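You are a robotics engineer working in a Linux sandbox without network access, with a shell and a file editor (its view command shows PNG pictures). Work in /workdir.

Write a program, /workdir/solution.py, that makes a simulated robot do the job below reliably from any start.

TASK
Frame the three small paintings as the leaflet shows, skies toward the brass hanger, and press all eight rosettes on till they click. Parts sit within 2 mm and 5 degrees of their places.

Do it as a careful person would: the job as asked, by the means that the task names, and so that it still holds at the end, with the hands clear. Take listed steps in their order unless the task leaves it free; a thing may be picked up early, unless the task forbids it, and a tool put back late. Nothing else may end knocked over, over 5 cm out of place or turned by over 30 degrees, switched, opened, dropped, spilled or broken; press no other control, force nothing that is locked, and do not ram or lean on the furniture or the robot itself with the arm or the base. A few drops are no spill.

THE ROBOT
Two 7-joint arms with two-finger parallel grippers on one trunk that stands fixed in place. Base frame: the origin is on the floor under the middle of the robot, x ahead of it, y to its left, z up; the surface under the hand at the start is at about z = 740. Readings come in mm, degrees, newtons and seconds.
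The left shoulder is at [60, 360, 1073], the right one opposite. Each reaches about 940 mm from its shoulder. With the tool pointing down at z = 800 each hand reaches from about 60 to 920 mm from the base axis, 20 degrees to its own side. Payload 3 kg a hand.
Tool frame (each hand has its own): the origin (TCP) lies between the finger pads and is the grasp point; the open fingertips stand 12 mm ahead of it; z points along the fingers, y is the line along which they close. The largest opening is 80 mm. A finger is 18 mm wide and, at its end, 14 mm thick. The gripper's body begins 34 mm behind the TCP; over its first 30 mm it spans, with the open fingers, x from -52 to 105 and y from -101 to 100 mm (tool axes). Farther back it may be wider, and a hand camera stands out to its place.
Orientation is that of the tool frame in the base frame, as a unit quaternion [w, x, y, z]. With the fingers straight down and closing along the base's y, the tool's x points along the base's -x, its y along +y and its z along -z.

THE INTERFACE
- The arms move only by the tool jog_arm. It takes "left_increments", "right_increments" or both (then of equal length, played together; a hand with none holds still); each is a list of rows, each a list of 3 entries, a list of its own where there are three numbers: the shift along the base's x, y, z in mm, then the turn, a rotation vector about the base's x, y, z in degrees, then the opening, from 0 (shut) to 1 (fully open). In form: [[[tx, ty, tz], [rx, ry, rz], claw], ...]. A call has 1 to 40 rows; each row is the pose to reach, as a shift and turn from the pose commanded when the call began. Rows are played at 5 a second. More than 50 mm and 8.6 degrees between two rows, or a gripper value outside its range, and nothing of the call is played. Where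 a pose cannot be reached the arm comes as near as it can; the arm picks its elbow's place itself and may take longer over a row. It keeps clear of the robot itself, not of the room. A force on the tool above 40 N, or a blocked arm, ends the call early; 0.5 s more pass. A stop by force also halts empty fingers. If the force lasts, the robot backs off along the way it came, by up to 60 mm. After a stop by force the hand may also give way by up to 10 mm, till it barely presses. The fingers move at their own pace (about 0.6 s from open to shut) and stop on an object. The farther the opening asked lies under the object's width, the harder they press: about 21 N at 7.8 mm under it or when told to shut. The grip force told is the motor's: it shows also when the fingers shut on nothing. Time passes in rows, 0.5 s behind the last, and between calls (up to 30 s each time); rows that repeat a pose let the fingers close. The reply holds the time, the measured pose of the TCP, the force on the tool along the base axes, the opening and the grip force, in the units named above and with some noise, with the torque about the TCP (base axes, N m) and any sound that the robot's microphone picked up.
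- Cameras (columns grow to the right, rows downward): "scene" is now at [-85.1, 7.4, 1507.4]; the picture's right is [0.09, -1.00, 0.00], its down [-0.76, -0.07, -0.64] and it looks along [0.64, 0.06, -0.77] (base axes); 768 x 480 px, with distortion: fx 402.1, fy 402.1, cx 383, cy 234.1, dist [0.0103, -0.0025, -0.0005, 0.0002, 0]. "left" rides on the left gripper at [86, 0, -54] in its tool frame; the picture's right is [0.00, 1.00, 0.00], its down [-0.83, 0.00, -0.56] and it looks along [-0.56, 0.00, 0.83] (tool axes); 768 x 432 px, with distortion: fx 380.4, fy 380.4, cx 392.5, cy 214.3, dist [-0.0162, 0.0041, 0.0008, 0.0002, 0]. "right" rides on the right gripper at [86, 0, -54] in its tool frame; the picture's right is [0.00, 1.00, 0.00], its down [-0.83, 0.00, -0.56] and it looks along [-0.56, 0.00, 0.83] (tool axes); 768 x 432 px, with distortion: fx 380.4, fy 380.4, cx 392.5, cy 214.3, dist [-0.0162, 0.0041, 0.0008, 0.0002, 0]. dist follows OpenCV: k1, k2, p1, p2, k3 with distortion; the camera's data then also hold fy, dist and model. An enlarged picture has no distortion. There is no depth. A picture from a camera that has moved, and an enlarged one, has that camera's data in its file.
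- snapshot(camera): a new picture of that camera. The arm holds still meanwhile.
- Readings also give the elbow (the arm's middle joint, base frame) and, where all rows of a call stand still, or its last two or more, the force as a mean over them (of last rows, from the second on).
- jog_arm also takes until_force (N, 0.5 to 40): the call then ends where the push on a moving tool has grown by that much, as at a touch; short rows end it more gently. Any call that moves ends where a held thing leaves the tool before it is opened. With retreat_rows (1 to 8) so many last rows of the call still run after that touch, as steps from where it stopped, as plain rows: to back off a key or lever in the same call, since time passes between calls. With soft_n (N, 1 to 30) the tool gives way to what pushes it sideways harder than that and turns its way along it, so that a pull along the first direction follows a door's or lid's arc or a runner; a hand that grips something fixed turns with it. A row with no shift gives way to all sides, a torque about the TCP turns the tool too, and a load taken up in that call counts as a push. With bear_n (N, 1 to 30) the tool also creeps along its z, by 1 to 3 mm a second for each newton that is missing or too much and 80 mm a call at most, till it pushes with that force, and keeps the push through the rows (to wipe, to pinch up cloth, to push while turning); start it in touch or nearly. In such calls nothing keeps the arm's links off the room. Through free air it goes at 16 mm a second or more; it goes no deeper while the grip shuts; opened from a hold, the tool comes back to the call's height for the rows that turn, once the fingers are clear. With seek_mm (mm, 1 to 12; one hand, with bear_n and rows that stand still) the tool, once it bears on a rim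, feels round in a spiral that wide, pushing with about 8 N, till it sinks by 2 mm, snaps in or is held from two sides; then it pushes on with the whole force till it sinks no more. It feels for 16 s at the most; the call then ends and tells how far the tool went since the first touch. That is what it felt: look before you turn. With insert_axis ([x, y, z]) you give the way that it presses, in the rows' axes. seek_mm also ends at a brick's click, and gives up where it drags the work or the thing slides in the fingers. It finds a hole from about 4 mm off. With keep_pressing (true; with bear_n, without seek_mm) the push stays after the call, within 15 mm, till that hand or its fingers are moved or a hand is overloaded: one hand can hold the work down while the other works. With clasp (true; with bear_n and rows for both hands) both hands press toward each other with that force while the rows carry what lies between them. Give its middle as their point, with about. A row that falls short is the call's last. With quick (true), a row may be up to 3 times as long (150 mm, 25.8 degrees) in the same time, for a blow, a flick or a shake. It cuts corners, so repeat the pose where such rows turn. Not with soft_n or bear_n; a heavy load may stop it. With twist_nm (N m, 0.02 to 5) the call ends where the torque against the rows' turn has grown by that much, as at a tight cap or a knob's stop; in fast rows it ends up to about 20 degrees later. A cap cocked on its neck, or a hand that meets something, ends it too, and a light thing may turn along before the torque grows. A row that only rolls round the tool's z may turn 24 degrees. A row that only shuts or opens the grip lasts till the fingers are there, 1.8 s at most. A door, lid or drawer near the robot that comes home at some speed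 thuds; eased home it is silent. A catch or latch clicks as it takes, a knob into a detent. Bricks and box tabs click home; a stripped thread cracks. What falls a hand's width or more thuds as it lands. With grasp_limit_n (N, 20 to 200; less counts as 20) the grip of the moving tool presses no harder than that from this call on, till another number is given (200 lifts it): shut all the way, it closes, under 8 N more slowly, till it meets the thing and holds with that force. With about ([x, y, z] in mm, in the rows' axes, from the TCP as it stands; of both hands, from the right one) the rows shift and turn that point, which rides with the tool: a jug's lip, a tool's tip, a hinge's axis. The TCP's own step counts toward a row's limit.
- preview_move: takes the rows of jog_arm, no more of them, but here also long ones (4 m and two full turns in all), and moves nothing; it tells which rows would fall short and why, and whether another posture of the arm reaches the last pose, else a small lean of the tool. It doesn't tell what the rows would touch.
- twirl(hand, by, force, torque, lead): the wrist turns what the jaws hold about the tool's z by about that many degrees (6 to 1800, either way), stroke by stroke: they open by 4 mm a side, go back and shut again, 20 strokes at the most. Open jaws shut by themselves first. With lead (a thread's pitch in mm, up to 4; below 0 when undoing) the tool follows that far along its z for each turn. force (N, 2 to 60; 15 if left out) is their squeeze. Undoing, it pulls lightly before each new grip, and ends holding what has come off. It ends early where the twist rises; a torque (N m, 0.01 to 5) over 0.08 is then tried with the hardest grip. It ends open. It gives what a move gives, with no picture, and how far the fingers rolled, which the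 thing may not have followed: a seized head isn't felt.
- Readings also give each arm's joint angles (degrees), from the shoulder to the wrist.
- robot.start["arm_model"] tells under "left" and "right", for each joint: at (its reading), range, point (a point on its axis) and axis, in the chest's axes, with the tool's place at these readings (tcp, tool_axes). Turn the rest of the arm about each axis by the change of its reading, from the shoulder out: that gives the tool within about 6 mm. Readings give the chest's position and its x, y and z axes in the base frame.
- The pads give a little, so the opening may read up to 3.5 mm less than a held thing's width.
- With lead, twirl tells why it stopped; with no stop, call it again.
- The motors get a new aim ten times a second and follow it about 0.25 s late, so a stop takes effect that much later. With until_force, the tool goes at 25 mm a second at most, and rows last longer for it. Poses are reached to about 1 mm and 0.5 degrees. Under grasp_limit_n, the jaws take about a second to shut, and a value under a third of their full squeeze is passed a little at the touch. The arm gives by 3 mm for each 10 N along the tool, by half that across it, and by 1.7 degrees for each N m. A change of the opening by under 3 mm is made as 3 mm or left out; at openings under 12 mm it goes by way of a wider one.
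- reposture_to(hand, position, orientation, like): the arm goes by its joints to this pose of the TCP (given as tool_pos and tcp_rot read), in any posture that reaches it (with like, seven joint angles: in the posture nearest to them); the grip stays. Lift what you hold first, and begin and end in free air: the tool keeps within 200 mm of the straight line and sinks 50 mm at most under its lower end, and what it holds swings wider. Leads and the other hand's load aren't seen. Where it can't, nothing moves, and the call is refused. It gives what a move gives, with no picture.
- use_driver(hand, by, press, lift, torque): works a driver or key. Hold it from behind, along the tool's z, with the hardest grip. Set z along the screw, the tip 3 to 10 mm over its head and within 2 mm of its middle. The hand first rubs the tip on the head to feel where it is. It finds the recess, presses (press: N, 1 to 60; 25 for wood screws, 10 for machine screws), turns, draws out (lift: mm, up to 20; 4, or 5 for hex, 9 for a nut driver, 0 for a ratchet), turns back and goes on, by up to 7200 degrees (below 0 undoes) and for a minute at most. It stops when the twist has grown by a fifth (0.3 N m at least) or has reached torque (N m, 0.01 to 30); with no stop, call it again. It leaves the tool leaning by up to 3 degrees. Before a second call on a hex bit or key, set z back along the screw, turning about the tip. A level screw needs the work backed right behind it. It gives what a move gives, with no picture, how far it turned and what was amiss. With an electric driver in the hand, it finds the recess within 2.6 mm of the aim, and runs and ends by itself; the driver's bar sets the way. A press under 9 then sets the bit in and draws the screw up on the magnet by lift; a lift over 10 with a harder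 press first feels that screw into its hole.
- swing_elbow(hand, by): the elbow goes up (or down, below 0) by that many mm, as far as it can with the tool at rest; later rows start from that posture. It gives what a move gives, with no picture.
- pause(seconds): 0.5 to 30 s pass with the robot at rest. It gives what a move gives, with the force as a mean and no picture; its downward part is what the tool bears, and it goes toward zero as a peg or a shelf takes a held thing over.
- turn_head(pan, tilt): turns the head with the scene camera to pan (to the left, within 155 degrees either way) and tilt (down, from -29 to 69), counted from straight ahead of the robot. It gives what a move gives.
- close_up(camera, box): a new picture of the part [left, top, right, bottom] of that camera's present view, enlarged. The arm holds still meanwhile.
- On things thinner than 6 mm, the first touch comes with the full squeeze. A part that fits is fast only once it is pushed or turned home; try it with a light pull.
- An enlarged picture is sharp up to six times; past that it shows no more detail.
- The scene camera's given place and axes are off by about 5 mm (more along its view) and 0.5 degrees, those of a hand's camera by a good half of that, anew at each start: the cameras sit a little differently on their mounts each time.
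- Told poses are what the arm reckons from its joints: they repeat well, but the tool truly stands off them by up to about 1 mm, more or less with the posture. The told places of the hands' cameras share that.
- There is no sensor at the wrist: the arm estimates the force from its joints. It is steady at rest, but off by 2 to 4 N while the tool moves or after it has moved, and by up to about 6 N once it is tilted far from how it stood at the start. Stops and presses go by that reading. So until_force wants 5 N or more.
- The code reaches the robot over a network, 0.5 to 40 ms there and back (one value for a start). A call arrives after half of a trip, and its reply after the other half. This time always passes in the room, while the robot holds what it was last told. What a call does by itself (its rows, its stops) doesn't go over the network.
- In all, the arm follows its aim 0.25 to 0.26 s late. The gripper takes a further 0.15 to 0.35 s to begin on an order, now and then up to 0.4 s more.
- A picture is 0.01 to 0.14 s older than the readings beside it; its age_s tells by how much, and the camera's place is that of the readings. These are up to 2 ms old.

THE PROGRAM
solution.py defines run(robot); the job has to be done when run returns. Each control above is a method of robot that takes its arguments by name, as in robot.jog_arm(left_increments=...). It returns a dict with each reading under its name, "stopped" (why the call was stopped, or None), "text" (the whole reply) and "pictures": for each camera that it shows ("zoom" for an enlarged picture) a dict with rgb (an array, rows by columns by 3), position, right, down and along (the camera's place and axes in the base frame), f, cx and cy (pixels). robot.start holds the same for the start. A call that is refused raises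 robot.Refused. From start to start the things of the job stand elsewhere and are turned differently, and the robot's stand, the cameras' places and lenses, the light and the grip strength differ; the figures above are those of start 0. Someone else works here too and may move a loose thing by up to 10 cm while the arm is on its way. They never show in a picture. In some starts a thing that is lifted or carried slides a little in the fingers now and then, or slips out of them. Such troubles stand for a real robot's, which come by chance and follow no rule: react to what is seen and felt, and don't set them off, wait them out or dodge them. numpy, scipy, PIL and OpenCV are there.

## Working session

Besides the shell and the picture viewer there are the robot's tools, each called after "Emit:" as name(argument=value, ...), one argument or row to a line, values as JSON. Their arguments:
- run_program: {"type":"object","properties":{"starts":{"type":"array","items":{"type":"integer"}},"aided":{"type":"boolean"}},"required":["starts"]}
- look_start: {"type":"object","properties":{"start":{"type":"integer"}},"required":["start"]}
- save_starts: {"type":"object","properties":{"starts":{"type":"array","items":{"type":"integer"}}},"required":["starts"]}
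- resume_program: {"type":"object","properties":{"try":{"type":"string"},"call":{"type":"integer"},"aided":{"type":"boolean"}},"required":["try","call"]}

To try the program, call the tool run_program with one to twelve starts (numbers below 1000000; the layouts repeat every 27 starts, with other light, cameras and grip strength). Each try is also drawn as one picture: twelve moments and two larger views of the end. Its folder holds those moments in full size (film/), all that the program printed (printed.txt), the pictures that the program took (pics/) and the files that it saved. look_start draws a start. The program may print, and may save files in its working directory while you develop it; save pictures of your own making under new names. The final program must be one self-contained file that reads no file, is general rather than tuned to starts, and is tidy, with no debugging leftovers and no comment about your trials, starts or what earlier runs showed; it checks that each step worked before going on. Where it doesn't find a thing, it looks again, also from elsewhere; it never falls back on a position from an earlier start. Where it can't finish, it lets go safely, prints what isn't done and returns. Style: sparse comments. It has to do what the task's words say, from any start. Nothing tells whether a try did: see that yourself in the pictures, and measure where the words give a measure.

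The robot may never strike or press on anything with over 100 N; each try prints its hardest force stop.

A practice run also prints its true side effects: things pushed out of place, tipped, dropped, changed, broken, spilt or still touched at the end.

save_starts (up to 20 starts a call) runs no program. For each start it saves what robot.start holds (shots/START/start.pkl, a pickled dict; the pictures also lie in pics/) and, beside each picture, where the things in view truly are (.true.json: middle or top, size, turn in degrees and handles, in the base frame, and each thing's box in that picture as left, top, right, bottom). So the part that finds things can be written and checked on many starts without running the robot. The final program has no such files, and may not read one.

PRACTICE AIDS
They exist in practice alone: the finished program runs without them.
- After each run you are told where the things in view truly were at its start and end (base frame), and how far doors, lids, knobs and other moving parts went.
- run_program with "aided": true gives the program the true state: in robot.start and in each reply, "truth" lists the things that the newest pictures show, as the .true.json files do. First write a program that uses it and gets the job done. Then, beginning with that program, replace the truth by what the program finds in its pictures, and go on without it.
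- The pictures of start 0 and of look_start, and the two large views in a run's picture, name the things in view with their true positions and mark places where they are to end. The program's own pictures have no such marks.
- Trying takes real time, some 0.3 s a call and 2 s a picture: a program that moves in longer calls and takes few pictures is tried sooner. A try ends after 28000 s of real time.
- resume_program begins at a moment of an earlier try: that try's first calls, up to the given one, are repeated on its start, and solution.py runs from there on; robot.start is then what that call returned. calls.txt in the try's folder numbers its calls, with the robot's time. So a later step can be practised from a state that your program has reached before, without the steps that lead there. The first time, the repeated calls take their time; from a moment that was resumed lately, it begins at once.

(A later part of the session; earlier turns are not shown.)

```bash
cd /workdir && cat src/d_job.py; cat src/z_debug.py
```

```text
# ---------------------------------------------------------------- the robot

class Setback(Exception):
    """A step did not work."""


class Arm:
    def __init__(self, robot, hand):
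        self.robot, self.hand = robot, hand
        self.error = SAME
        self.held = None
        self.rest_joints = None
        self.clicked = False
        self.read(robot.start)
        self.opening = min(80, self.width)

    def read(self, reply):
        w, x, y, z = reply[self.hand + "_tcp_rot"]
        self.pose = frame(reply[self.hand + "_tool_pos"], Rotation.from_quat([x, y, z, w]).as_rotvec(degrees=True))
        self.aim = self.pose
        self.width = reply[self.hand + "_gripper_width"]
        self.joints = np.array(reply[self.hand + "_joint angles"])
        self.clicked |= any(sound in reply["text"] for sound in ("snap", "click"))

    def play(self, poses, **options):
        """Go through the poses, one a row; tells whether a touch ended the move."""
        for first in range(0, len(poses), 26):
            batch = poses[first:first + 26]
            rows = [[(pose - self.aim)[:3, 3].tolist(), turn_of(pose @ inv(self.aim)).tolist(), self.opening / 80]
                    for pose in batch]
            reply = self.robot.jog_arm(**{self.hand + "_increments": rows}, **options)
            self.read(reply)
            if self.held and self.width < self.held.shape.size[1] - 5:
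                raise Setback(f"the {self.held.shape.name} slipped out of the fingers")
            if reply["stopped"] and options:
                return True
            distance, angle = gap(self.pose, batch[-1])
            if reply["stopped"] or distance > 10 or angle > 2.5:
                raise Setback(f"the {self.hand} arm did not get there: {reply['stopped']}")
            if options:
                self.aim = batch[-1]
        return False

    def move(self, *goals, step=30, **options):
        poses = [self.pose]
        for goal in goals:
            poses += between(self.hand, poses[-1], goal, step)
        return self.play(poses[1:] + poses[-1:], **options)

    def lift(self, by, **options):
        return self.move(raised(self.pose, by), **options)

    def press(self, *depths):
        """Press down harder and harder until there is a click."""
        for depth in depths:
            if not self.clicked:
                self.play([raised(self.pose, -depth * share) for share in (0.4, 0.6, 0.8, 0.9, 1, 1, 1, 0, 0)],
                          until_force=28)

    def sink(self, goal, top, bottom, sway):
        """Go down to a pose, swaying to all sides between two heights over it so as not to snag."""
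        phases = np.arange(2 * (top - bottom)) * np.pi / 3
        sways = [flat(*sway * np.sin(a) * np.array([np.cos(0.3 * a), np.sin(0.3 * a)]), top - 0.5 * k) @ goal
                 for k, a in enumerate(phases)]
        return (self.move(raised(goal, top), step=3.5, until_force=9) or self.play(sways, until_force=14)
                or self.move(raised(goal, -1), step=2.5, until_force=9))

    def set_jaws(self, opening):
        self.opening = min(80, opening)
        self.play([self.pose] * 3)

    def let_go(self):
        self.held = None
        self.set_jaws(self.width + RELEASE + 1)

    def travel(self, goal, terrain):
        """Go to a pose over the terrain; the way down is the caller's."""
        points = gripper_points(round(max(self.width, 0 if self.held else self.opening)))
        if self.held:
            points = np.vstack([points, apply(self.held.pose, skin(self.held.shape.bulk, 4, 0))])
        self.move(*route(self.hand, self.pose, goal, points, terrain))

    def park(self, terrain):
        goal = flat(350, 650 * SIDE[self.hand], 1000) @ DOWN
        if gap(self.pose, goal)[0] > 20:
            self.lift(max(0, 860 - self.pose[2, 3]))
            self.opening = 80
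            self.travel(goal, terrain)
        if self.rest_joints is None:
            self.rest_joints = self.joints
        elif np.abs(self.joints - self.rest_joints).max() > 12:
            self.read(self.robot.reposture_to(hand=self.hand, position=goal[:3, 3].tolist(),
                                              orientation=[0, 0, 1, 0], like=self.rest_joints.tolist()))

    def look(self):
        self.view = View(self.robot.snapshot(camera=self.hand)["pictures"][self.hand], self.error)
        return self.view

    def look_closely(self, point, zoom):
        """An enlarged picture about a point, after look() at the same pose."""
        half = np.divide(self.view.size, 2 * zoom)
        middle = np.clip(self.view.project(point), half, self.view.size - half)
        reply = self.robot.close_up(camera=self.hand, box=[*(middle - half).tolist(), *(middle + half).tolist()])
        return View(reply["pictures"]["zoom"], self.error)

    def fingers(self):
        return [Thing(make_fingers(self.width), self.pose)]

    def load(self):
        return Thing(self.held.shape, self.pose @ self.held.pose)

    def measure_load(self, view, slide=5):
        """Find how the held part sits in the fingers."""
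        kind, load = self.held.shape, self.load()
        if kind is ROSETTE:
            view = self.look_closely(apply(load.pose, (0, 0, 6)), 3)
        pivot = (apply(inv(load.pose), self.pose[:3, 3])[0], 0, kind.size[2] - 4)
        best = None, 0.0
        for spread in ((slide, 2.5, 2, 1.5, 3, 2), (14, 3, 5, 3, 10, 4), (30, 3, 8, 3, 20, 4)):
            spread = (*spread[:5], 19) if kind is ROSETTE else spread
            fit = locate_one(view, load, spread, self.fingers(), pivot)
            best = max(best, fit, key=lambda fit: fit[1])
            if best[1] > 0.6:
                break
        if best[1] < 0.35:
            raise Setback(f"the {kind.name} cannot be made out in the fingers")
        self.held = Thing(kind, inv(self.pose) @ best[0])

    def centre_camera(self):
        """A held part lies midway between the fingers; what the camera shows beside that is its error."""
        middle = apply(self.held.pose, (apply(inv(self.held.pose), (0, 0, 0))[0], 0, self.held.shape.size[2] - 4))
        shift = np.clip(-0.5 * middle[1], -0.7, 0.7)
        self.error = flat(shift) @ self.error
        self.held = self.held._replace(pose=flat(y=shift) @ self.held.pose)


# ---------------------------------------------------------------- the job

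# Heights over the seat: where a part meets the frame, where it may snag, and where it counts as in.
FITS = {LONG_RAIL: (25.5, 8, 2.6), SHORT_RAIL: (18, 13, 2.6), ROSETTE: (7.5, 0, 3.8),
        **dict.fromkeys(PAINTINGS, (3, 0, 1.8))}


class Job:
    def __init__(self, robot):
        self.robot = robot
        self.arms = {hand: Arm(robot, hand) for hand in SIDE}
        self.scene_error = SAME
        self.board = self.leaflet = self.top = None
        self.slots, self.placed, self.loose, self.refined, self.failures = [], [], [], [], []

    # -- what stands where

    def on_board(self, things):
        return [Thing(shape, self.board @ pose) for shape, pose in things]

    def fixtures(self):
        things = [Thing(LEAFLET_BULK, self.leaflet)] if self.leaflet is not None else []
        if self.board is not None:
            things += self.on_board([Thing(BOARD, SAME), Thing(CLEATS, SAME), *self.placed])
        return things

    def terrain(self, without=None):
        return Terrain(self.fixtures() + [part for part in self.loose if part is not without])

    def open_slots(self):
        return [slot for slot in self.slots if not any(slot is done for done in self.placed)]

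    def scene_picture(self, points):
        wide = View(self.robot.start["pictures"]["scene"], self.scene_error)
        pixels = np.clip(wide.project(points), 0, np.subtract(wide.size, 1))
        reply = self.robot.close_up(camera="scene", box=[*pixels.min(0).tolist(), *pixels.max(0).tolist()])
        return reply["pictures"]["zoom"]

    def table_picture(self):
        return stitch([self.scene_picture(corners(box((255, 1035), span, (TABLE, TABLE + 18))))
                       for span in ((70, 770), (-640, 110))])

    def park(self):
        for arm in self.arms.values():
            arm.park(self.terrain())

    def survey(self):
        """Find the loose parts; those that a hand's camera measured keep their finer poses."""
        self.park()
        self.top = TopView(View(self.table_picture(), self.scene_error))
        self.top.blank(self.fixtures(), 2)
        kinds = [slot.shape for slot in self.open_slots()]
        self.loose = [next((known for known in self.refined if same_place(known, part)), part)
                      for part in find_parts(self.top, {kind: kinds.count(kind) for kind in FITS})]

    # -- getting ready

    def find_board(self):
        view = View(self.table_picture())
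        fits = [locate_one(view, Thing(BOARD, pose), (14, 14, 15, 0.5, 0.5, 6))
                for pose, _ in TopView(view).matches((130, 255), [PINE], range(-42, 43, 6), 4)]
        pose, support = max(fits, key=lambda fit: fit[1], default=(None, 0))
        if support < 0.5:
            raise Setback("the backing board was not found")
        self.board = level(pose)
        return view, pose

    def find_leaflet(self):
        reach = apply(self.board, corners(box((120, 420), 310, (0, 270))))
        view = View(self.scene_picture(reach), self.scene_error)
        fits = [locate_one(view, Thing(LEAFLET, self.board @ flat(x, y)), (35, 45, 3, 0.5, 1, 9))
                for x in (160, 215) for y in (-70, 0, 70)]
        pose, support = max(fits, key=lambda fit: fit[1])
        if support < 0.45:
            raise Setback("the leaflet was not found")
        self.leaflet = level(pose)
        return read_leaflet(view, pose)

    def calibrate_hand(self, arm):
        """Look at the board from three sides to learn how the hand's camera is mounted."""
        sightings, terrain = [], self.terrain()
        above = flat(*self.board[:2, 3], TABLE + 160) @ DOWN
        toward = 15 * inward(arm.hand, above)
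        for turn in (75, 0, -75):
            pose = above @ flat(yaw=-wrist_twist(arm.hand, above)[1] - turn * SIDE[arm.hand]) @ flat(50)
            while strain(arm.hand, pose) > 2.5:
                pose = frame(toward) @ pose
            arm.opening = 80
            arm.travel(pose, terrain)
            view = arm.look()
            seen, support = locate_one(view, Thing(BOARD, self.board), (25, 25, 14, 0.6, 0.6, 2), arm.fingers())
            if support > 0.6:
                sightings.append((view, seen))
        arm.park(terrain)
        if len(sightings) < 2:
            raise Setback(f"the {arm.hand} camera did not find the board")
        board, arm.error, _ = calibrate(sightings, self.board, (30, 30, 3), (2.5, 2.5, 5, 0.3, 0.3, 0.3))
        return board

    def prepare(self):
        self.park()
        sighting = self.find_board()
        self.find_leaflet()
        self.board = level(np.mean([self.calibrate_hand(arm) for arm in self.arms.values()], axis=0))
        _, self.scene_error, _ = calibrate([sighting], self.board, (0.01,) * 3, (4, 4, 9, 0.5, 0.5, 0.5))
        self.slots = [Thing(kind, flat(0, y, 6)) for kind, y in zip(self.find_leaflet(), (75, 0, -75))]
        self.slots += [Thing(LONG_RAIL, flat(x, 0, 9, 90)) for x in (50, -50)]
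        self.slots += [Thing(SHORT_RAIL, flat(0, y, 9)) for _, y in PINS[::2]]
        self.slots += [Thing(ROSETTE, flat(x, y, 27)) for x, y in PINS]

    # -- choosing the next move

    def in_the_way(self, slot, part):
        return slot.shape in (LONG_RAIL, SHORT_RAIL) and overlap(slot, part, 16 if part.shape is ROSETTE else 6)

    def dislike(self, hand, pose):
        """Extra cost of a grasp that failed before or that needs a long turn of the wrist."""
        turn = abs(sum(wrist_twist(hand, pose)) - sum(wrist_twist(hand, self.arms[hand].pose)))
        return turn / 400 + 1.5 * sum(np.all(np.less(gap(pose, other), 9)) for other in self.failures)

    def free_spots(self, kind, terrain):
        """Clear places on the table, with costs that are low where both hands reach well."""
        frame_parts = self.on_board(slot for slot in self.slots if slot.shape in (LONG_RAIL, SHORT_RAIL))
        sole = skin(kind.bulk, 10, 0)
        spots = []
        for x, y, yaw in itertools.product(range(355, 790, 25), range(-425, 520, 25), range(0, kind.period, 45)):
            pose = flat(x, y, TABLE, yaw)
            far = sum(max(0, norm((x, y) - shoulder(hand)[:2]) - 720) for hand in SIDE)
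            spots.append((far / 25 + norm((x, y) - self.board[:2, 3]) / 300, Thing(kind, pose)))
        clear = []
        for cost, spot in sorted(spots, key=lambda entry: entry[0]):
            extra = next((extra for extra, room in ((0, 32), (2, 21)) if terrain.clearance(spot.pose, sole, room) > -1), None)
            if extra is not None and not any(overlap(spot, other, 30) for other in frame_parts):
                clear.append((cost + extra, spot))
                if len(clear) == 60:
                    break
        return clear

    def plan_aside(self, part, hands=SIDE):
        terrain = self.terrain(part)
        ways = grasps(part, terrain, hands, self.dislike)
        plan = best_plan(part, ways, self.free_spots(part.shape, terrain), terrain)._replace(slot=None)
        if plan.cost > 14:
            plan = min(plan, plan_drag(part, terrain, hands, self.dislike), key=lambda plan: plan.cost)
        return plan

    def plan_fit(self, part, slots, hands=SIDE):
        terrain = self.terrain(part)
        options = [(cost, slot, seat) for cost, slot in slots for seat in self.on_board([slot])
                   if slot.shape is part.shape
                   and not any(self.in_the_way(seat, other) for other in self.loose if other is not part)]
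        plan = best_plan(part, grasps(part, terrain, hands, self.dislike),
                         [(cost, seat) for cost, _, seat in options], terrain)
        return plan._replace(slot=next((slot for _, slot, seat in options if seat is plan.slot), None))

    def choose(self):
        """The next part to move: out of the frame's way, into its slot, or to where it is easier to take."""
        kind = self.open_slots()[0].shape
        kinds = PAINTINGS if kind in PAINTINGS else (kind,)
        slots = [slot for slot in self.open_slots() if slot.shape in kinds]
        seats = self.on_board(slots)
        parts = [part for part in self.loose if part.shape in kinds]
        if not parts:
            raise Setback(f"no {kind.name} was found")
        obstacles = [part for part in self.loose
                     if part.shape not in kinds and any(self.in_the_way(seat, part) for seat in seats)]
        if not obstacles:
            bare = Terrain(self.fixtures())
            least = [min(cost + best_goal(hand, grip, seat, bare)[0] for hand in SIDE for cost, grip in grips(kind))
                     for seat in seats]
            middle = np.mean([part.pose[1, 3] for part in parts])
            costs = [-abs(seat.pose[1, 3] - middle) / 400 - easiest for seat, easiest in zip(seats, least)]
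            plan = min((self.plan_fit(part, list(zip(costs, slots))) for part in parts), key=lambda p: p.cost)
            if plan.cost < 5:
                return plan
        plan = min(map(self.plan_aside, obstacles or parts), key=lambda p: p.cost)
        if plan.cost == np.inf:
            raise Setback(f"the {plan.part.shape.name} cannot be gripped")
        return plan

    # -- handling

    def inspect(self, arm, part):
        """Measure a part and its neighbours with the hand's camera."""
        view, found = arm.look(), None
        for other in [other for other in self.loose if overlap(part, other, 45)]:
            blockers = arm.fingers() + [thing for thing in self.loose if thing is not other]
            spread = (13, 13, 0.3, 0.2, 0.2, 19 if other.shape is ROSETTE else 5)
            pose, support = locate_one(view, other, spread, blockers)
            if support > 0.5:
                measured = Thing(other.shape, level(pose, eye=view.eye))
                self.loose = [measured if thing is other else thing for thing in self.loose]
                self.refined.insert(0, measured)
                found = measured if other is part else found
        if found is None:
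            raise Setback(f"the {part.shape.name} is not where it was")
        return found

    def approach(self, arm, plan):
        """Bring the open fingers over a part, and plan anew with what the hand's camera shows."""
        arm.opening = 80
        arm.travel(plan.grasp.pose @ flat(z=-70), self.terrain())
        part, hands = self.inspect(arm, plan.part), [arm.hand]
        plan = self.plan_fit(part, [(0, plan.slot)], hands) if plan.slot else self.plan_aside(part, hands)
        if plan.cost == np.inf:
            raise Setback(f"the {part.shape.name} needs another grip")
        arm.opening = min(80, plan.grasp.opening or 40)
        arm.travel(raised(plan.grasp.pose, 20), self.terrain())
        arm.move(raised(plan.grasp.pose, 20), until_force=8)
        view = arm.look()
        spread = (8, 8, 0.3, 0.2, 0.2, 19 if part.shape is ROSETTE else 3)
        pose, support = locate_one(view, part, spread, arm.fingers())
        shift = (level(pose, eye=view.eye) - part.pose)[:3, 3]
        if support < 0.45 or norm(shift) > 5:
            raise Setback(f"the {part.shape.name} is not where it was")
        return plan._replace(grasp=plan.grasp._replace(pose=frame(shift) @ plan.grasp.pose))

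    def forget(self, part):
        self.loose = [other for other in self.loose if other is not part]
        self.refined = [other for other in self.refined if not same_place(other, part)]

    def drag(self, arm, plan):
        arm.set_jaws(0)
        arm.move(raised(plan.grasp.pose, 7), until_force=7)
        arm.move(raised(plan.grasp.pose, -5), step=2, until_force=6)
        pressing = raised(arm.pose, -2.5)
        arm.move(pressing, plan.goal @ inv(plan.part.pose) @ pressing, step=5, until_force=18)
        arm.lift(20)
        self.refined = [other for other in self.refined if not same_place(other, plan.part)]

    def pick(self, arm, plan):
        kind, grasp = plan.part.shape, plan.grasp
        if arm.move(raised(grasp.pose, 16), grasp.pose, step=4, until_force=7):
            raise Setback(f"the fingers met something beside the {kind.name}")
        arm.set_jaws(0)
        if not -3.5 < arm.width - kind.size[1] < 1.5:
            arm.set_jaws(grasp.opening)
            raise Setback(f"the fingers missed the {kind.name}")
        self.forget(plan.part)
        arm.held = Thing(kind, inv(grasp.grip))
        arm.lift(12, step=6)
        try:
            arm.measure_load(arm.look(), kind.size[0] / 2.5)
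            if gap(arm.held.pose, inv(grasp.grip))[0] > 8 + kind.size[0] / 40:
                raise Setback(f"the {kind.name} lies askew in the fingers")
        except Setback:
            arm.move(grasp.pose, until_force=6)
            arm.let_go()
            raise
        arm.centre_camera()

    def set_aside(self, arm, goal):
        terrain = self.terrain()
        tool = goal @ inv(arm.held.pose)
        arm.travel(raised(tool, 12), terrain)
        arm.move(raised(tool, -1), until_force=6)
        self.loose.append(Thing(arm.held.shape, goal))
        arm.let_go()

    def measure_board(self, arm, view):
        blockers = arm.fingers() + ([arm.load()] if arm.held else [])
        group = [Thing(BOARD, SAME), *self.placed]
        pose, support = locate(view, group, self.board, (4, 4, 1.2, 0.3, 0.3, 1), blockers)
        if support < 0.5:
            wider = locate(view, group, self.board, (10, 10, 6, 2, 2, 3), blockers)
            pose, support = wider if wider[1] > support + 0.1 else (pose, support)
        if support < 0.35:
            raise Setback("the frame cannot be made out")
        self.board = level(pose) if pose[2, 3] < TABLE + 3 else pose
        return pose

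    def sight(self, arm, twin):
        """The seat of the held part as the hand's camera sees it, and how the part's rim lies against it."""
        view = arm.look()
        arm.measure_load(view)
        kind, load = arm.load()
        seat = self.measure_board(arm, view) @ twin
        if kind is ROSETTE:
            seat = seat @ flat(yaw=yaw_of(inv(seat) @ load))
        rim = corners(box(0.38 * kind.size[0], kind.size[1] / 2, 0))
        return seat, apply(inv(seat) @ load, rim) - rim

    def line_up(self, arm, twin, height):
        """Bring the held part to a height right over its seat, by sight."""
        seat = self.board @ twin
        arm.travel(raised(seat, height) @ inv(arm.held.pose), self.terrain())
        for _ in range(4):
            if arm.move(raised(seat, height) @ inv(arm.held.pose), until_force=8):
                arm.lift(10)
            seat, miss = self.sight(arm, twin)
            if norm(miss[:, :2], axis=1).max() < 1 and np.ptp(miss[:, 2]) < 2:
                break
        return seat

    def lower(self, arm, twin):
        """Set the held part on its seat; tells whether it went in."""
        entry, top, allowed = FITS[arm.held.shape]
        seat = self.line_up(arm, twin, entry + 6)
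        arm.move(raised(seat, entry + 3) @ inv(arm.held.pose), until_force=8)
        for sway in (1.5, 2.5):
            arm.sink(seat @ inv(arm.held.pose), top, allowed - 1, sway)
            seen, miss = self.sight(arm, twin)
            if miss[:, 2].max() < allowed:
                return True
            top = miss[:, 2].max() + 1.5
            seat = seen @ level(inv(seen) @ arm.load().pose, 0)
            arm.move(raised(seat, top) @ inv(arm.held.pose), step=3)
        arm.lift(entry + 6 - top, step=6)
        return False

    def fit(self, arm, slot, goal):
        kind, twin = slot.shape, inv(self.board) @ goal
        arm.clicked = False
        if not any(self.lower(arm, twin) for _ in range(3)):
            raise Setback(f"the {kind.name} does not go in")
        if kind is ROSETTE:
            arm.press(15)
        crown = apply(arm.load().pose, (0, 0, kind.size[2]))
        arm.let_go()
        self.placed.append(slot)
        if kind is ROSETTE and not arm.clicked:
            tool = frame(crown - apply(arm.pose, (0, 0, 12))) @ arm.pose
            arm.lift(20)
            arm.set_jaws(0)
            arm.move(raised(tool, 6), raised(tool, -3), step=3, until_force=8)
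            arm.press(13, 17, 21)
        arm.lift(60)
        self.check(arm, slot, twin)

    def check(self, arm, slot, twin):
        arm.set_jaws(80)
        view = arm.look()
        board = self.measure_board(arm, view)
        others = self.on_board(done for done in self.placed if done is not slot)
        spread = (3, 3, 4, 2, 2, 19 if slot.shape is ROSETTE else 2)
        return locate_one(view, Thing(slot.shape, board @ twin), spread, arm.fingers() + others)

    def step(self):
        self.survey()
        plan = self.choose()
        arm = self.arms[plan.grasp.hand]
        self.failures.append(plan.grasp.pose)
        plan = self.approach(arm, plan)
        if plan.grasp.grip is None:
            return self.drag(arm, plan)
        self.failures[-1] = plan.grasp.pose
        self.pick(arm, plan)
        self.failures.pop()
        if plan.slot:
            self.fit(arm, plan.slot, plan.goal)
        else:
            self.set_aside(arm, plan.goal)

    def recover(self):
        for arm in self.arms.values():
            if arm.held and arm.width > arm.held.shape.size[1] - 5:
                terrain = self.terrain()
                spots = self.free_spots(arm.held.shape, terrain)
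                grasp = Grasp(0, arm.hand, None, None, inv(arm.held.pose))
                self.set_aside(arm, best_plan(None, [grasp], spots, terrain).goal)
            arm.held = None

    def work(self):
        self.prepare()
        setbacks = 0
        for _ in range(70):
            if not self.open_slots() or setbacks > 8:
                break
            try:
                self.step()
            except Setback as trouble:
                self.note(trouble)
                setbacks += 1
                self.recover()
        self.park()

    def note(self, trouble):
        print("Trying again:", trouble)


def same_place(a, b):
    turn = 0 if a.shape is ROSETTE else wrap(yaw_of(a.pose) - yaw_of(b.pose), a.shape.period)
    return a.shape is b.shape and norm((a.pose - b.pose)[:2, 3]) < 12 and abs(turn) < 4


def run(robot):
    Job(robot).work()


# ======== debug ========
import time, traceback, sys, os, pickle
np.set_printoptions(precision=2, suppress=True, linewidth=220)
LOG = open('log.txt', 'w')
DBG = dict(truth=[], n=0, pic=0, img=0)
def log(*a):
    print(*a, file=LOG, flush=True)
def p6(T): return np.r_[T[:3, 3], turn_of(T)]
def true_near(name, pos):
    c = [t for t in DBG['truth'] if name.split()[0] in t['name']]
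    if not c: return ''
    t = min(c, key=lambda t: norm(np.array(t['centre'][:2]) - pos[:2]))
    return 'truth %s yaw %s tilt %s z %s' % (t['centre'], t['yaw'], t['tilt'], t['foot_top_z'])
class Spy:
    def __init__(s, robot): s.r = robot; s.start = robot.start; s.Refused = robot.Refused
    def __getattr__(s, name):
        def call(**kw):
            DBG['n'] += 1
            r = getattr(s.r, name)(**kw)
            if r.get('truth'):
                DBG['truth'] = r['truth']
                pickle.dump((DBG['n'], r['truth']), TRUTHLOG); TRUTHLOG.flush()
            extra = [l[:230] for l in r['text'].split('\n') if not l.startswith(('left', 'right', 'chest', 'head', 'time', 'stop'))]
            if name in ('snapshot', 'close_up'):
                DBG['last_pic'] = DBG['n']
                return r
            h = kw.get('hand') or ('left' if 'left_increments' in kw else 'right')
            opts = {k: v for k, v in kw.items() if not k.endswith('increments') and name == 'jog_arm'}
            rows = kw.get(h + '_increments', [[0, 0, 0]])
            log('  #%d %s %s n%d' % (DBG['n'], name[:4], h[0], len(rows)), np.array(rows[-1][0]), opts or '', '->', r[h + '_tool_pos'], 'w', r[h + '_gripper_width'], 'F', r[h + '_force'], 't', r['time'], r['stopped'] or '', *extra)
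            return r
        return call
_locate = locate
def locate(view, group, pose, spread, blockers=()):
    out, q = _locate(view, group, pose, spread, blockers)
    caller = [f.name for f in traceback.extract_stack()[-4:-1] if f.name not in ('locate_one', '<listcomp>')][-1]
    if caller not in ('find_parts',):
        name = getattr(group[0].shape, 'name', 'board' if group[0].shape is BOARD else 'leaflet')
        at = out @ group[0].pose
        DBG['img'] += 1
        log('    fit%d %s %s q %.2f d' % (DBG['img'], caller, name, q), p6(inv(pose) @ out), 'at', np.r_[at[:3, 3], yaw_of(at)], true_near(name, at[:3, 3]) if caller in ('inspect', 'check', 'approach') else '')
        if name != 'leaflet':
            im = np.ascontiguousarray((np.clip(view.rgb / 255, 0, 1) ** .75 * 255).astype('u1')[:, :, ::-1])
            P, D = visible_edges(view, group, out, blockers)
            for u, v in view.project(P, out): im[int(round(v)), int(round(u))] = (0, 255, 0)
            cv2.imwrite('fit%03d.jpg' % DBG['img'], im, [1, 88])
            pickle.dump(dict(call=DBG['last_pic'], told=view.told, cam=view.pose, lens=view.lens, name=name, pose=pose, spread=spread, out=out), FITLOG); FITLOG.flush()
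    return out, q
FITLOG = open('fits.pkl', 'wb'); TRUTHLOG = open('truth.pkl', 'wb')
def spy(cls, name, show=None):
    f = getattr(cls, name)
    def g(s, *a, **k):
        t0 = time.time(); r = f(s, *a, **k)
        if show: log(name, show(s, r, *a), '(%.1fs)' % (time.time() - t0))
        return r
    setattr(cls, name, g)
def show_plan(s, p, *a):
    return '%s at %s -> %s cost %.1f %s tool %s open %.0f grip %s' % (p.part.shape.name, np.r_[p.part.pose[:2, 3], yaw_of(p.part.pose)], 'slot %s' % p.slot.pose[:2, 3] if p.slot else 'ASIDE %s' % p.goal[:2, 3], p.cost, p.grasp.hand, np.r_[p.grasp.pose[:3, 3], yaw_of(p.grasp.pose)], p.grasp.opening, 'DRAG %s' % turn_of(p.grasp.pose @ DOWN) if p.grasp.grip is None else np.r_[p.grasp.grip[0, 3], p.grasp.grip[2, 3], 180 - lean_of(p.grasp.grip)])
spy(Job, 'choose', show_plan); spy(Job, 'approach', show_plan)
spy(Job, 'survey', lambda s, r: '%d loose of %d' % (len(s.loose), len(s.open_slots())))
spy(Job, 'prepare', lambda s, r: (p6(s.board), p6(inv(s.board) @ s.leaflet), [k.shape.name for k in s.slots[:3]], [p6(a.error) for a in s.arms.values()]))
spy(Arm, 'measure_load', lambda s, r, *a: 'tool in part %s' % p6(inv(s.held.pose) @ DOWN))
spy(Job, 'sight', lambda s, r, arm, *a: '%s xy %.2f top %.2f' % (p6(inv(r[0]) @ arm.load().pose), norm(r[1][:, :2], axis=1).max(), r[1][:, 2].max()))
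Job.note = lambda s, t: (log('SETBACK', t), print(DBG['n'], t))
_run = run
def run(robot):
    t0 = time.time()
    try: _run(Spy(robot))
    except Exception: log(traceback.format_exc()); print('EXC', traceback.format_exc()[-200:])
    log('END %.0fs calls %d' % (time.time() - t0, DBG['n']))
```

```bash
cd /workdir && cat exp/e20.py; ls runs | tail -12; ls runs/016* | head -20; for d in runs/016*; do grep -H -B3 -A1 "slipped" $d/log.txt | cut -c1-330; done
```

```text
def experiment(robot):
    job = Job(robot); job.prepare(); job.survey()
    rng = np.random.default_rng(int(job.loose[0].pose[0, 3]))
    todo = [p for p in job.loose if p.shape is ROSETTE][:8] + [p for p in job.loose if p.shape in (SHORT_RAIL, LONG_RAIL)]
    angles = {ROSETTE: [(70, 0), (85, 0), (100, 0), (115, 0), (130, 0), (70, 50), (100, 30), (115, 20)], SHORT_RAIL: [(28, 0), (50, 0), (85, 0), (125, 0)], LONG_RAIL: [(50, 0), (95, 0)]}
    for part in todo:
        try:
            part = min((p for p in job.loose if p.shape is part.shape), key=lambda p: norm((p.pose - part.pose)[:2, 3]))
            plan = job.plan_aside(part)
            if plan.cost > 12: continue
            arm = job.arms[plan.grasp.hand]
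            for a in job.arms.values():
                if a is not arm: a.park(job.terrain())
            plan = job.approach(arm, plan)
            if plan.grasp.grip is None: continue
            job.pick(arm, plan)
            ang, extra = angles[part.shape].pop(0)
            terrain = job.terrain()
            spots = job.free_spots(part.shape, terrain)
            best = None
            for cost, spot in spots:
                out = -inward(arm.hand, spot.pose)
                bearing = np.degrees(np.arctan2(out[1], out[0]))
                if part.shape is not ROSETTE and abs(wrap(yaw_of(spot.pose) - bearing - 90, 180)) > 30: continue
                if part.shape is not ROSETTE: bearing += wrap(yaw_of(spot.pose) - bearing - 90, 180)
                for tw in ((0,) if part.shape is ROSETTE else (90, -90)):
                    tool = flat(*spot.pose[:2, 3], TABLE + 14, bearing) @ frame(turn=(0, -ang, 0)) @ flat(yaw=tw) @ DOWN
                    for _ in range(3):
                        pts = np.vstack([gripper_points(30), apply(arm.held.pose, corners(part.shape.bulk))])
                        tool = raised(tool, 3 - terrain.clearance(tool, pts, 5))
                    tool = raised(tool, extra)
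                    c = cost + strain(arm.hand, tool) + tool[2, 3] / 30 + max(0, 620 - norm(spot.pose[:2, 3] - shoulder(arm.hand)[:2])) / 40
                    if best is None or c < best[0]: best = c, tool, spot
            try:
                arm.travel(raised(best[1], 10), terrain); arm.move(best[1])
            except Setback as e:
                log('SETBACK', e)
            ld = arm.load().pose
            log('RELEASE', part.shape.name, ang, 'lean', lean_of(ld), 'at', apply(ld, (0, 0, 7)), 'joints', arm.joints)
            arm.let_go(); arm.lift(40)
            job.loose.append(best[2])
            up = flat(*best[2].pose[:2, 3], TABLE + 130, wrist_twist(arm.hand, best[2].pose)[1]) @ DOWN
            arm.opening = 80; arm.travel(up, job.terrain()); arm.look()
            c = [t for t in DBG['truth'] if part.shape.name.split()[0] in t['name']]
            if not c: log('NOT SEEN'); continue
            t = min(c, key=lambda t: norm(np.array(t['centre'][:2]) - ld[:2, 3]))
            log('LANDED', DBG['n'], t)
            up = flat(*t['centre'][:2], TABLE + 90, t['yaw'] + (0 if abs(wrap(t['yaw'] - yaw_of(up))) < 90 else 180) if part.shape is not ROSETTE else yaw_of(up)) @ DOWN
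            arm.travel(up, job.terrain()); arm.look()
            if part.shape is ROSETTE: arm.look_closely(t['centre'], 4)
            log('LOOKED', DBG['n'])
            job.loose[-1] = Thing(part.shape, flat(*t['centre'][:2], TABLE + 5, t['yaw']))
        except Setback as e:
            log('SETBACK', e)
            arm.held = None; arm.set_jaws(80); arm.lift(80)
    job.survey()
    log('SCENE', pickle.dump(dict(scene_error=job.scene_error, board=job.board, leaflet=job.leaflet, errors={h: a.error for h, a in job.arms.items()}), open('state.pkl', 'wb')))
015_start13
016_start0
016_start13
016_start22
016_start3
016_start4
016_start5
016_start6
016_start8
017_start1
017_start2
017_start6
runs/016_start0:
calls.txt
film
film.png
fit001.jpg
fit002.jpg
fit003.jpg
fit004.jpg
fit011.jpg
fit012.jpg
fit013.jpg
fit014.jpg
fit015.jpg
fit016.jpg
fit023.jpg
fit024.jpg
fit025.jpg
fit026.jpg
fit027.jpg
fit028.jpg
runs/016_start13/log.txt-  #227 jog_ l n6 [  0.34  -0.24 -20.  ] {'until_force': 7} -> [522.7, 71.4, 760.8] w 39.8 F [1.3, 1.1, 2.7] t 360.0 
runs/016_start13/log.txt-  #228 jog_ l n3 [0.81 0.39 0.3 ]  -> [523.5, 71.3, 760.7] w 23.4 F [1.4, 0.5, 2.3] t 361.1 
runs/016_start13/log.txt-  #229 jog_ l n3 [ 0.  0. 12.]  -> [523.5, 71.4, 773.0] w 0.0 F [1.1, 0.9, 2.2] t 362.5 stopped in row 3 (left hand): the held thing left the tool; the commanded pose is now the measured one
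runs/016_start13/log.txt:SETBACK the short rail slipped out of the fingers
runs/016_start13/log.txt-  #230 jog_ l n4 [ 0.  0. 87.]  -> [523.0, 71.3, 859.9] w 0.0 F [-0.9, 0.5, 1.0] t 363.8 
runs/016_start4/log.txt-    fit100 measure_load short rail q 0.97 d [-0.04  0.11  0.52 -0.09  0.03 -0.15] at [ 538.34  371.71  751.82 -108.45] 
runs/016_start4/log.txt-measure_load tool in part [12.04 -0.12 19.98  0.09 -0.03  0.15] (0.1s)
runs/016_start4/log.txt-  #237 jog_ l n21 [ 138.87 -368.51   32.29]  -> [574.0, 257.4, 796.7] w 0.0 F [0.3, 0.7, 0.1] t 385.2 stopped in row 7 (left hand): the held thing left the tool; the commanded pose is now the measured one
runs/016_start4/log.txt:SETBACK the short rail slipped out of the fingers
runs/016_start4/log.txt-  #238 jog_ l n4 [ 0.   0.  63.3]  -> [573.6, 257.5, 859.9] w 0.0 F [0.4, 0.7, 0.5] t 386.5 
```

```bash
cd /workdir && cat dev/h.py dev/u7.py dev/m.py dev/lg.sh dev/st.py
```

```text
import sys,json,glob,time,os
src=''.join(open(f).read() for f in sorted(glob.glob('/workdir/src/[a-y]_*.py')))
exec(compile(src,'core','exec'))
np.set_printoptions(precision=2,suppress=True,linewidth=200)
def loadf(f):
    p=json.load(open(f[:-4]+'.json')); p['rgb']=cv2.imread(f)[:,:,::-1].copy(); return p
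def load(run,i):
    run=glob.glob(f'/workdir/runs/{run}*')[0] if not os.path.isdir(f'/workdir/runs/{run}') else f'/workdir/runs/{run}'
    return loadf(sorted(glob.glob(f'{run}/pics/{int(i):03d}_*.png'))[0])
def draw(view,items,blockers=(),gamma=.75,up=1):
    im=np.ascontiguousarray((np.clip(view.rgb/255,0,1)**gamma*255).astype('u1')[:,:,::-1])
    if up!=1: im=cv2.resize(im,None,fx=up,fy=up,interpolation=cv2.INTER_CUBIC)
    for k,(group,pose) in enumerate(items):
        P,D=visible_edges(view,group,pose,blockers)
        for u,v in (view.project(P,pose)+.5)*up-.5: im[int(round(v)),int(round(u))]=[(0,255,0),(255,255,0),(255,0,255)][k%3]
    return im
def mont(I,cols,name='/workdir/tmp/a.png'):
    h=max(i.shape[0] for i in I); w=max(i.shape[1] for i in I)
    I=[cv2.copyMakeBorder(i,0,h-i.shape[0],0,w-i.shape[1],0) for i in I]
    while len(I)%cols: I.append(I[0]*0)
    cv2.imwrite(name,np.vstack([np.hstack(I[j:j+cols]) for j in range(0,len(I),cols)]))
def p6(T): return np.r_[T[:3,3],turn_of(T)]
def kind_of(t):
    n=t['name']
    return HILL if 'hill' in n else FIELD if 'field' in n else MOOR if 'moor' in n else LONG_RAIL if 'long' in n else SHORT_RAIL if 'short' in n else ROSETTE if 'rosette' in n else None
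def true_thing(t):
    k=kind_of(t); return Thing(k,flat(t['centre'][0],t['centre'][1],TABLE,t['yaw']+(90 if k in PAINTINGS else 18 if k is ROSETTE else 0)))
def alone(shape): return [Thing(shape, SAME)]
from h import *
import pickle
lay=pickle.load(open('/workdir/tmp/lay.pkl','rb'))
class Rb: pass
for s in map(int,sys.argv[1:]) if sys.argv[1:] else range(27):
    B,L,T=lay[s]; r=Rb(); r.start=pickle.load(open(f'/workdir/shots/{s}/start.pkl','rb')); j=Job(r)
    j.board,j.leaflet=B,L; j.loose=[true_thing(t) for t in T]
    j.slots=[Thing(kind, flat(0, y, 6)) for kind, y in zip(PAINTINGS, (75, 0, -75))]+[Thing(LONG_RAIL, flat(x, 0, 9, 90)) for x in (50, -50)]+[Thing(SHORT_RAIL, flat(0, y, 9)) for _, y in PINS[::2]]+[Thing(ROSETTE, flat(x, y, 27)) for x, y in PINS]
    o=[]; t0=time.time()
    for n in range(30):
        if not j.loose: break
        try: p=j.choose()
        except Setback as e:
            o.append('FAIL '+str(e)+str([x.pose[:2,3] for x in j.loose if x.shape.name in str(e)]))
            k=[x for x in j.loose if x.shape.name in str(e)]
            if not k: j.placed.append(j.open_slots()[0]); continue
            j.loose=[x for x in j.loose if x is not k[0]]; j.placed.append([x for x in j.open_slots() if x.shape is k[0].shape][0]); continue
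        j.loose=[x for x in j.loose if x is not p.part]
        if p.slot: j.placed.append(p.slot)
        else: j.loose.append(Thing(p.part.shape,p.goal))
        if p.grasp.grip is None: o.append('DRAG'+p.part.shape.name[0]+'%.0f'%lean_of(p.grasp.pose@DOWN)+str((p.goal-p.part.pose)[:2,3].round())); continue
        pitch=round(180-lean_of(p.grasp.grip)); spot=round(abs(p.grasp.grip[0,3])); sp=p.grasp.opening-p.part.shape.size[1]
        o.append(p.part.shape.name[0].upper()+('' if p.slot else '>')+p.grasp.hand[0]+(f'p{pitch}' if pitch else '')+(f'o{spot}' if spot else '')+(f't{sp:.0f}' if sp<10 else ''))
    print(s,' '.join(o),'%.0fs'%(time.time()-t0),flush=True)
import sys,cv2,numpy as np,glob
run=sorted(glob.glob(f'/workdir/runs/{sys.argv[1]}*'),key=len)[0]; cols=int(sys.argv[2]); I=[]
for i in sys.argv[3:]:
    f=f'{run}/fit{int(i[1:]):03d}.jpg' if i[0]=='f' else sorted(glob.glob(f'{run}/pics/{int(i):03d}_*.png'))[0]
    im=cv2.imread(f)
    if i[0]!='f': im=((im/255.)**.75*255).astype('u1')
    if im.shape[1]>768: im=cv2.resize(im,None,fx=768/im.shape[1],fy=768/im.shape[1],interpolation=cv2.INTER_AREA)
    cv2.putText(im,i,(5,25),0,.8,(0,255,255),2); I.append(im)
h=max(i.shape[0] for i in I); I=[cv2.copyMakeBorder(i,0,h-i.shape[0],0,768-i.shape[1],0) for i in I]
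while len(I)%cols: I.append(I[0]*0)
cv2.imwrite('/workdir/tmp/a.png',np.vstack([np.hstack(I[j:j+cols]) for j in range(0,len(I),cols)]))
#!/bin/sh
# usage: lg.sh run from to   (call numbers)
awk -v a=$2 -v b=$3 '{ if (match($0,/^  #[0-9]+/)) n=substr($0,4,RLENGTH-3)+0; if (n>=a && n<=b) print }' /workdir/runs/$1/log.txt | sed -e "s/right joints allow.*\]//; s/{'until_force': \([0-9]*\)}/U\1/; s/stopped in row.*as was asked.*/TOUCH/; s/  */ /g" | cut -c1-${4:-200}
import sys,glob,re,collections,numpy as np
Q=collections.defaultdict(list); D=collections.defaultdict(list)
for f in sorted(sum([glob.glob(f'/workdir/runs/{p}_*/log.txt') for p in sys.argv[1:]],[])):
    t=open(f).read()
    print(f.split('/')[-2],'snaps',t.count('heard: snap'),'U28',t.count("'until_force': 28"),'aside',len(re.findall(r'^approach.*ASIDE',t,re.M)),'drag',len(re.findall(r'^approach.*DRAG',t,re.M)),'sights',t.count('\nsight'),'heard',set(re.findall(r'heard: ([a-z ,]+)',t)), t.strip().split('\n')[-1])
    for m in re.finditer(r'fit\d+ (\w+) ([a-z ]+) q ([\d.]+) d \[([^\]]*)\]',t):
        k=(m[1],m[2].split()[-1] if 'painting' in m[2] else m[2]); Q[k].append(float(m[3])); D[k].append(np.fromstring(m[4],sep=' '))
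np.set_printoptions(precision=2,suppress=True,linewidth=200)
for k in sorted(Q):
    q=np.array(Q[k]); 
    print('%-14s %-11s n%4d'%(*k,len(q)),np.percentile(q[q>0],[0,3,10,50,90]), np.percentile(np.abs(D[k]),100,axis=0) if k[0] in('check',) else '')
```

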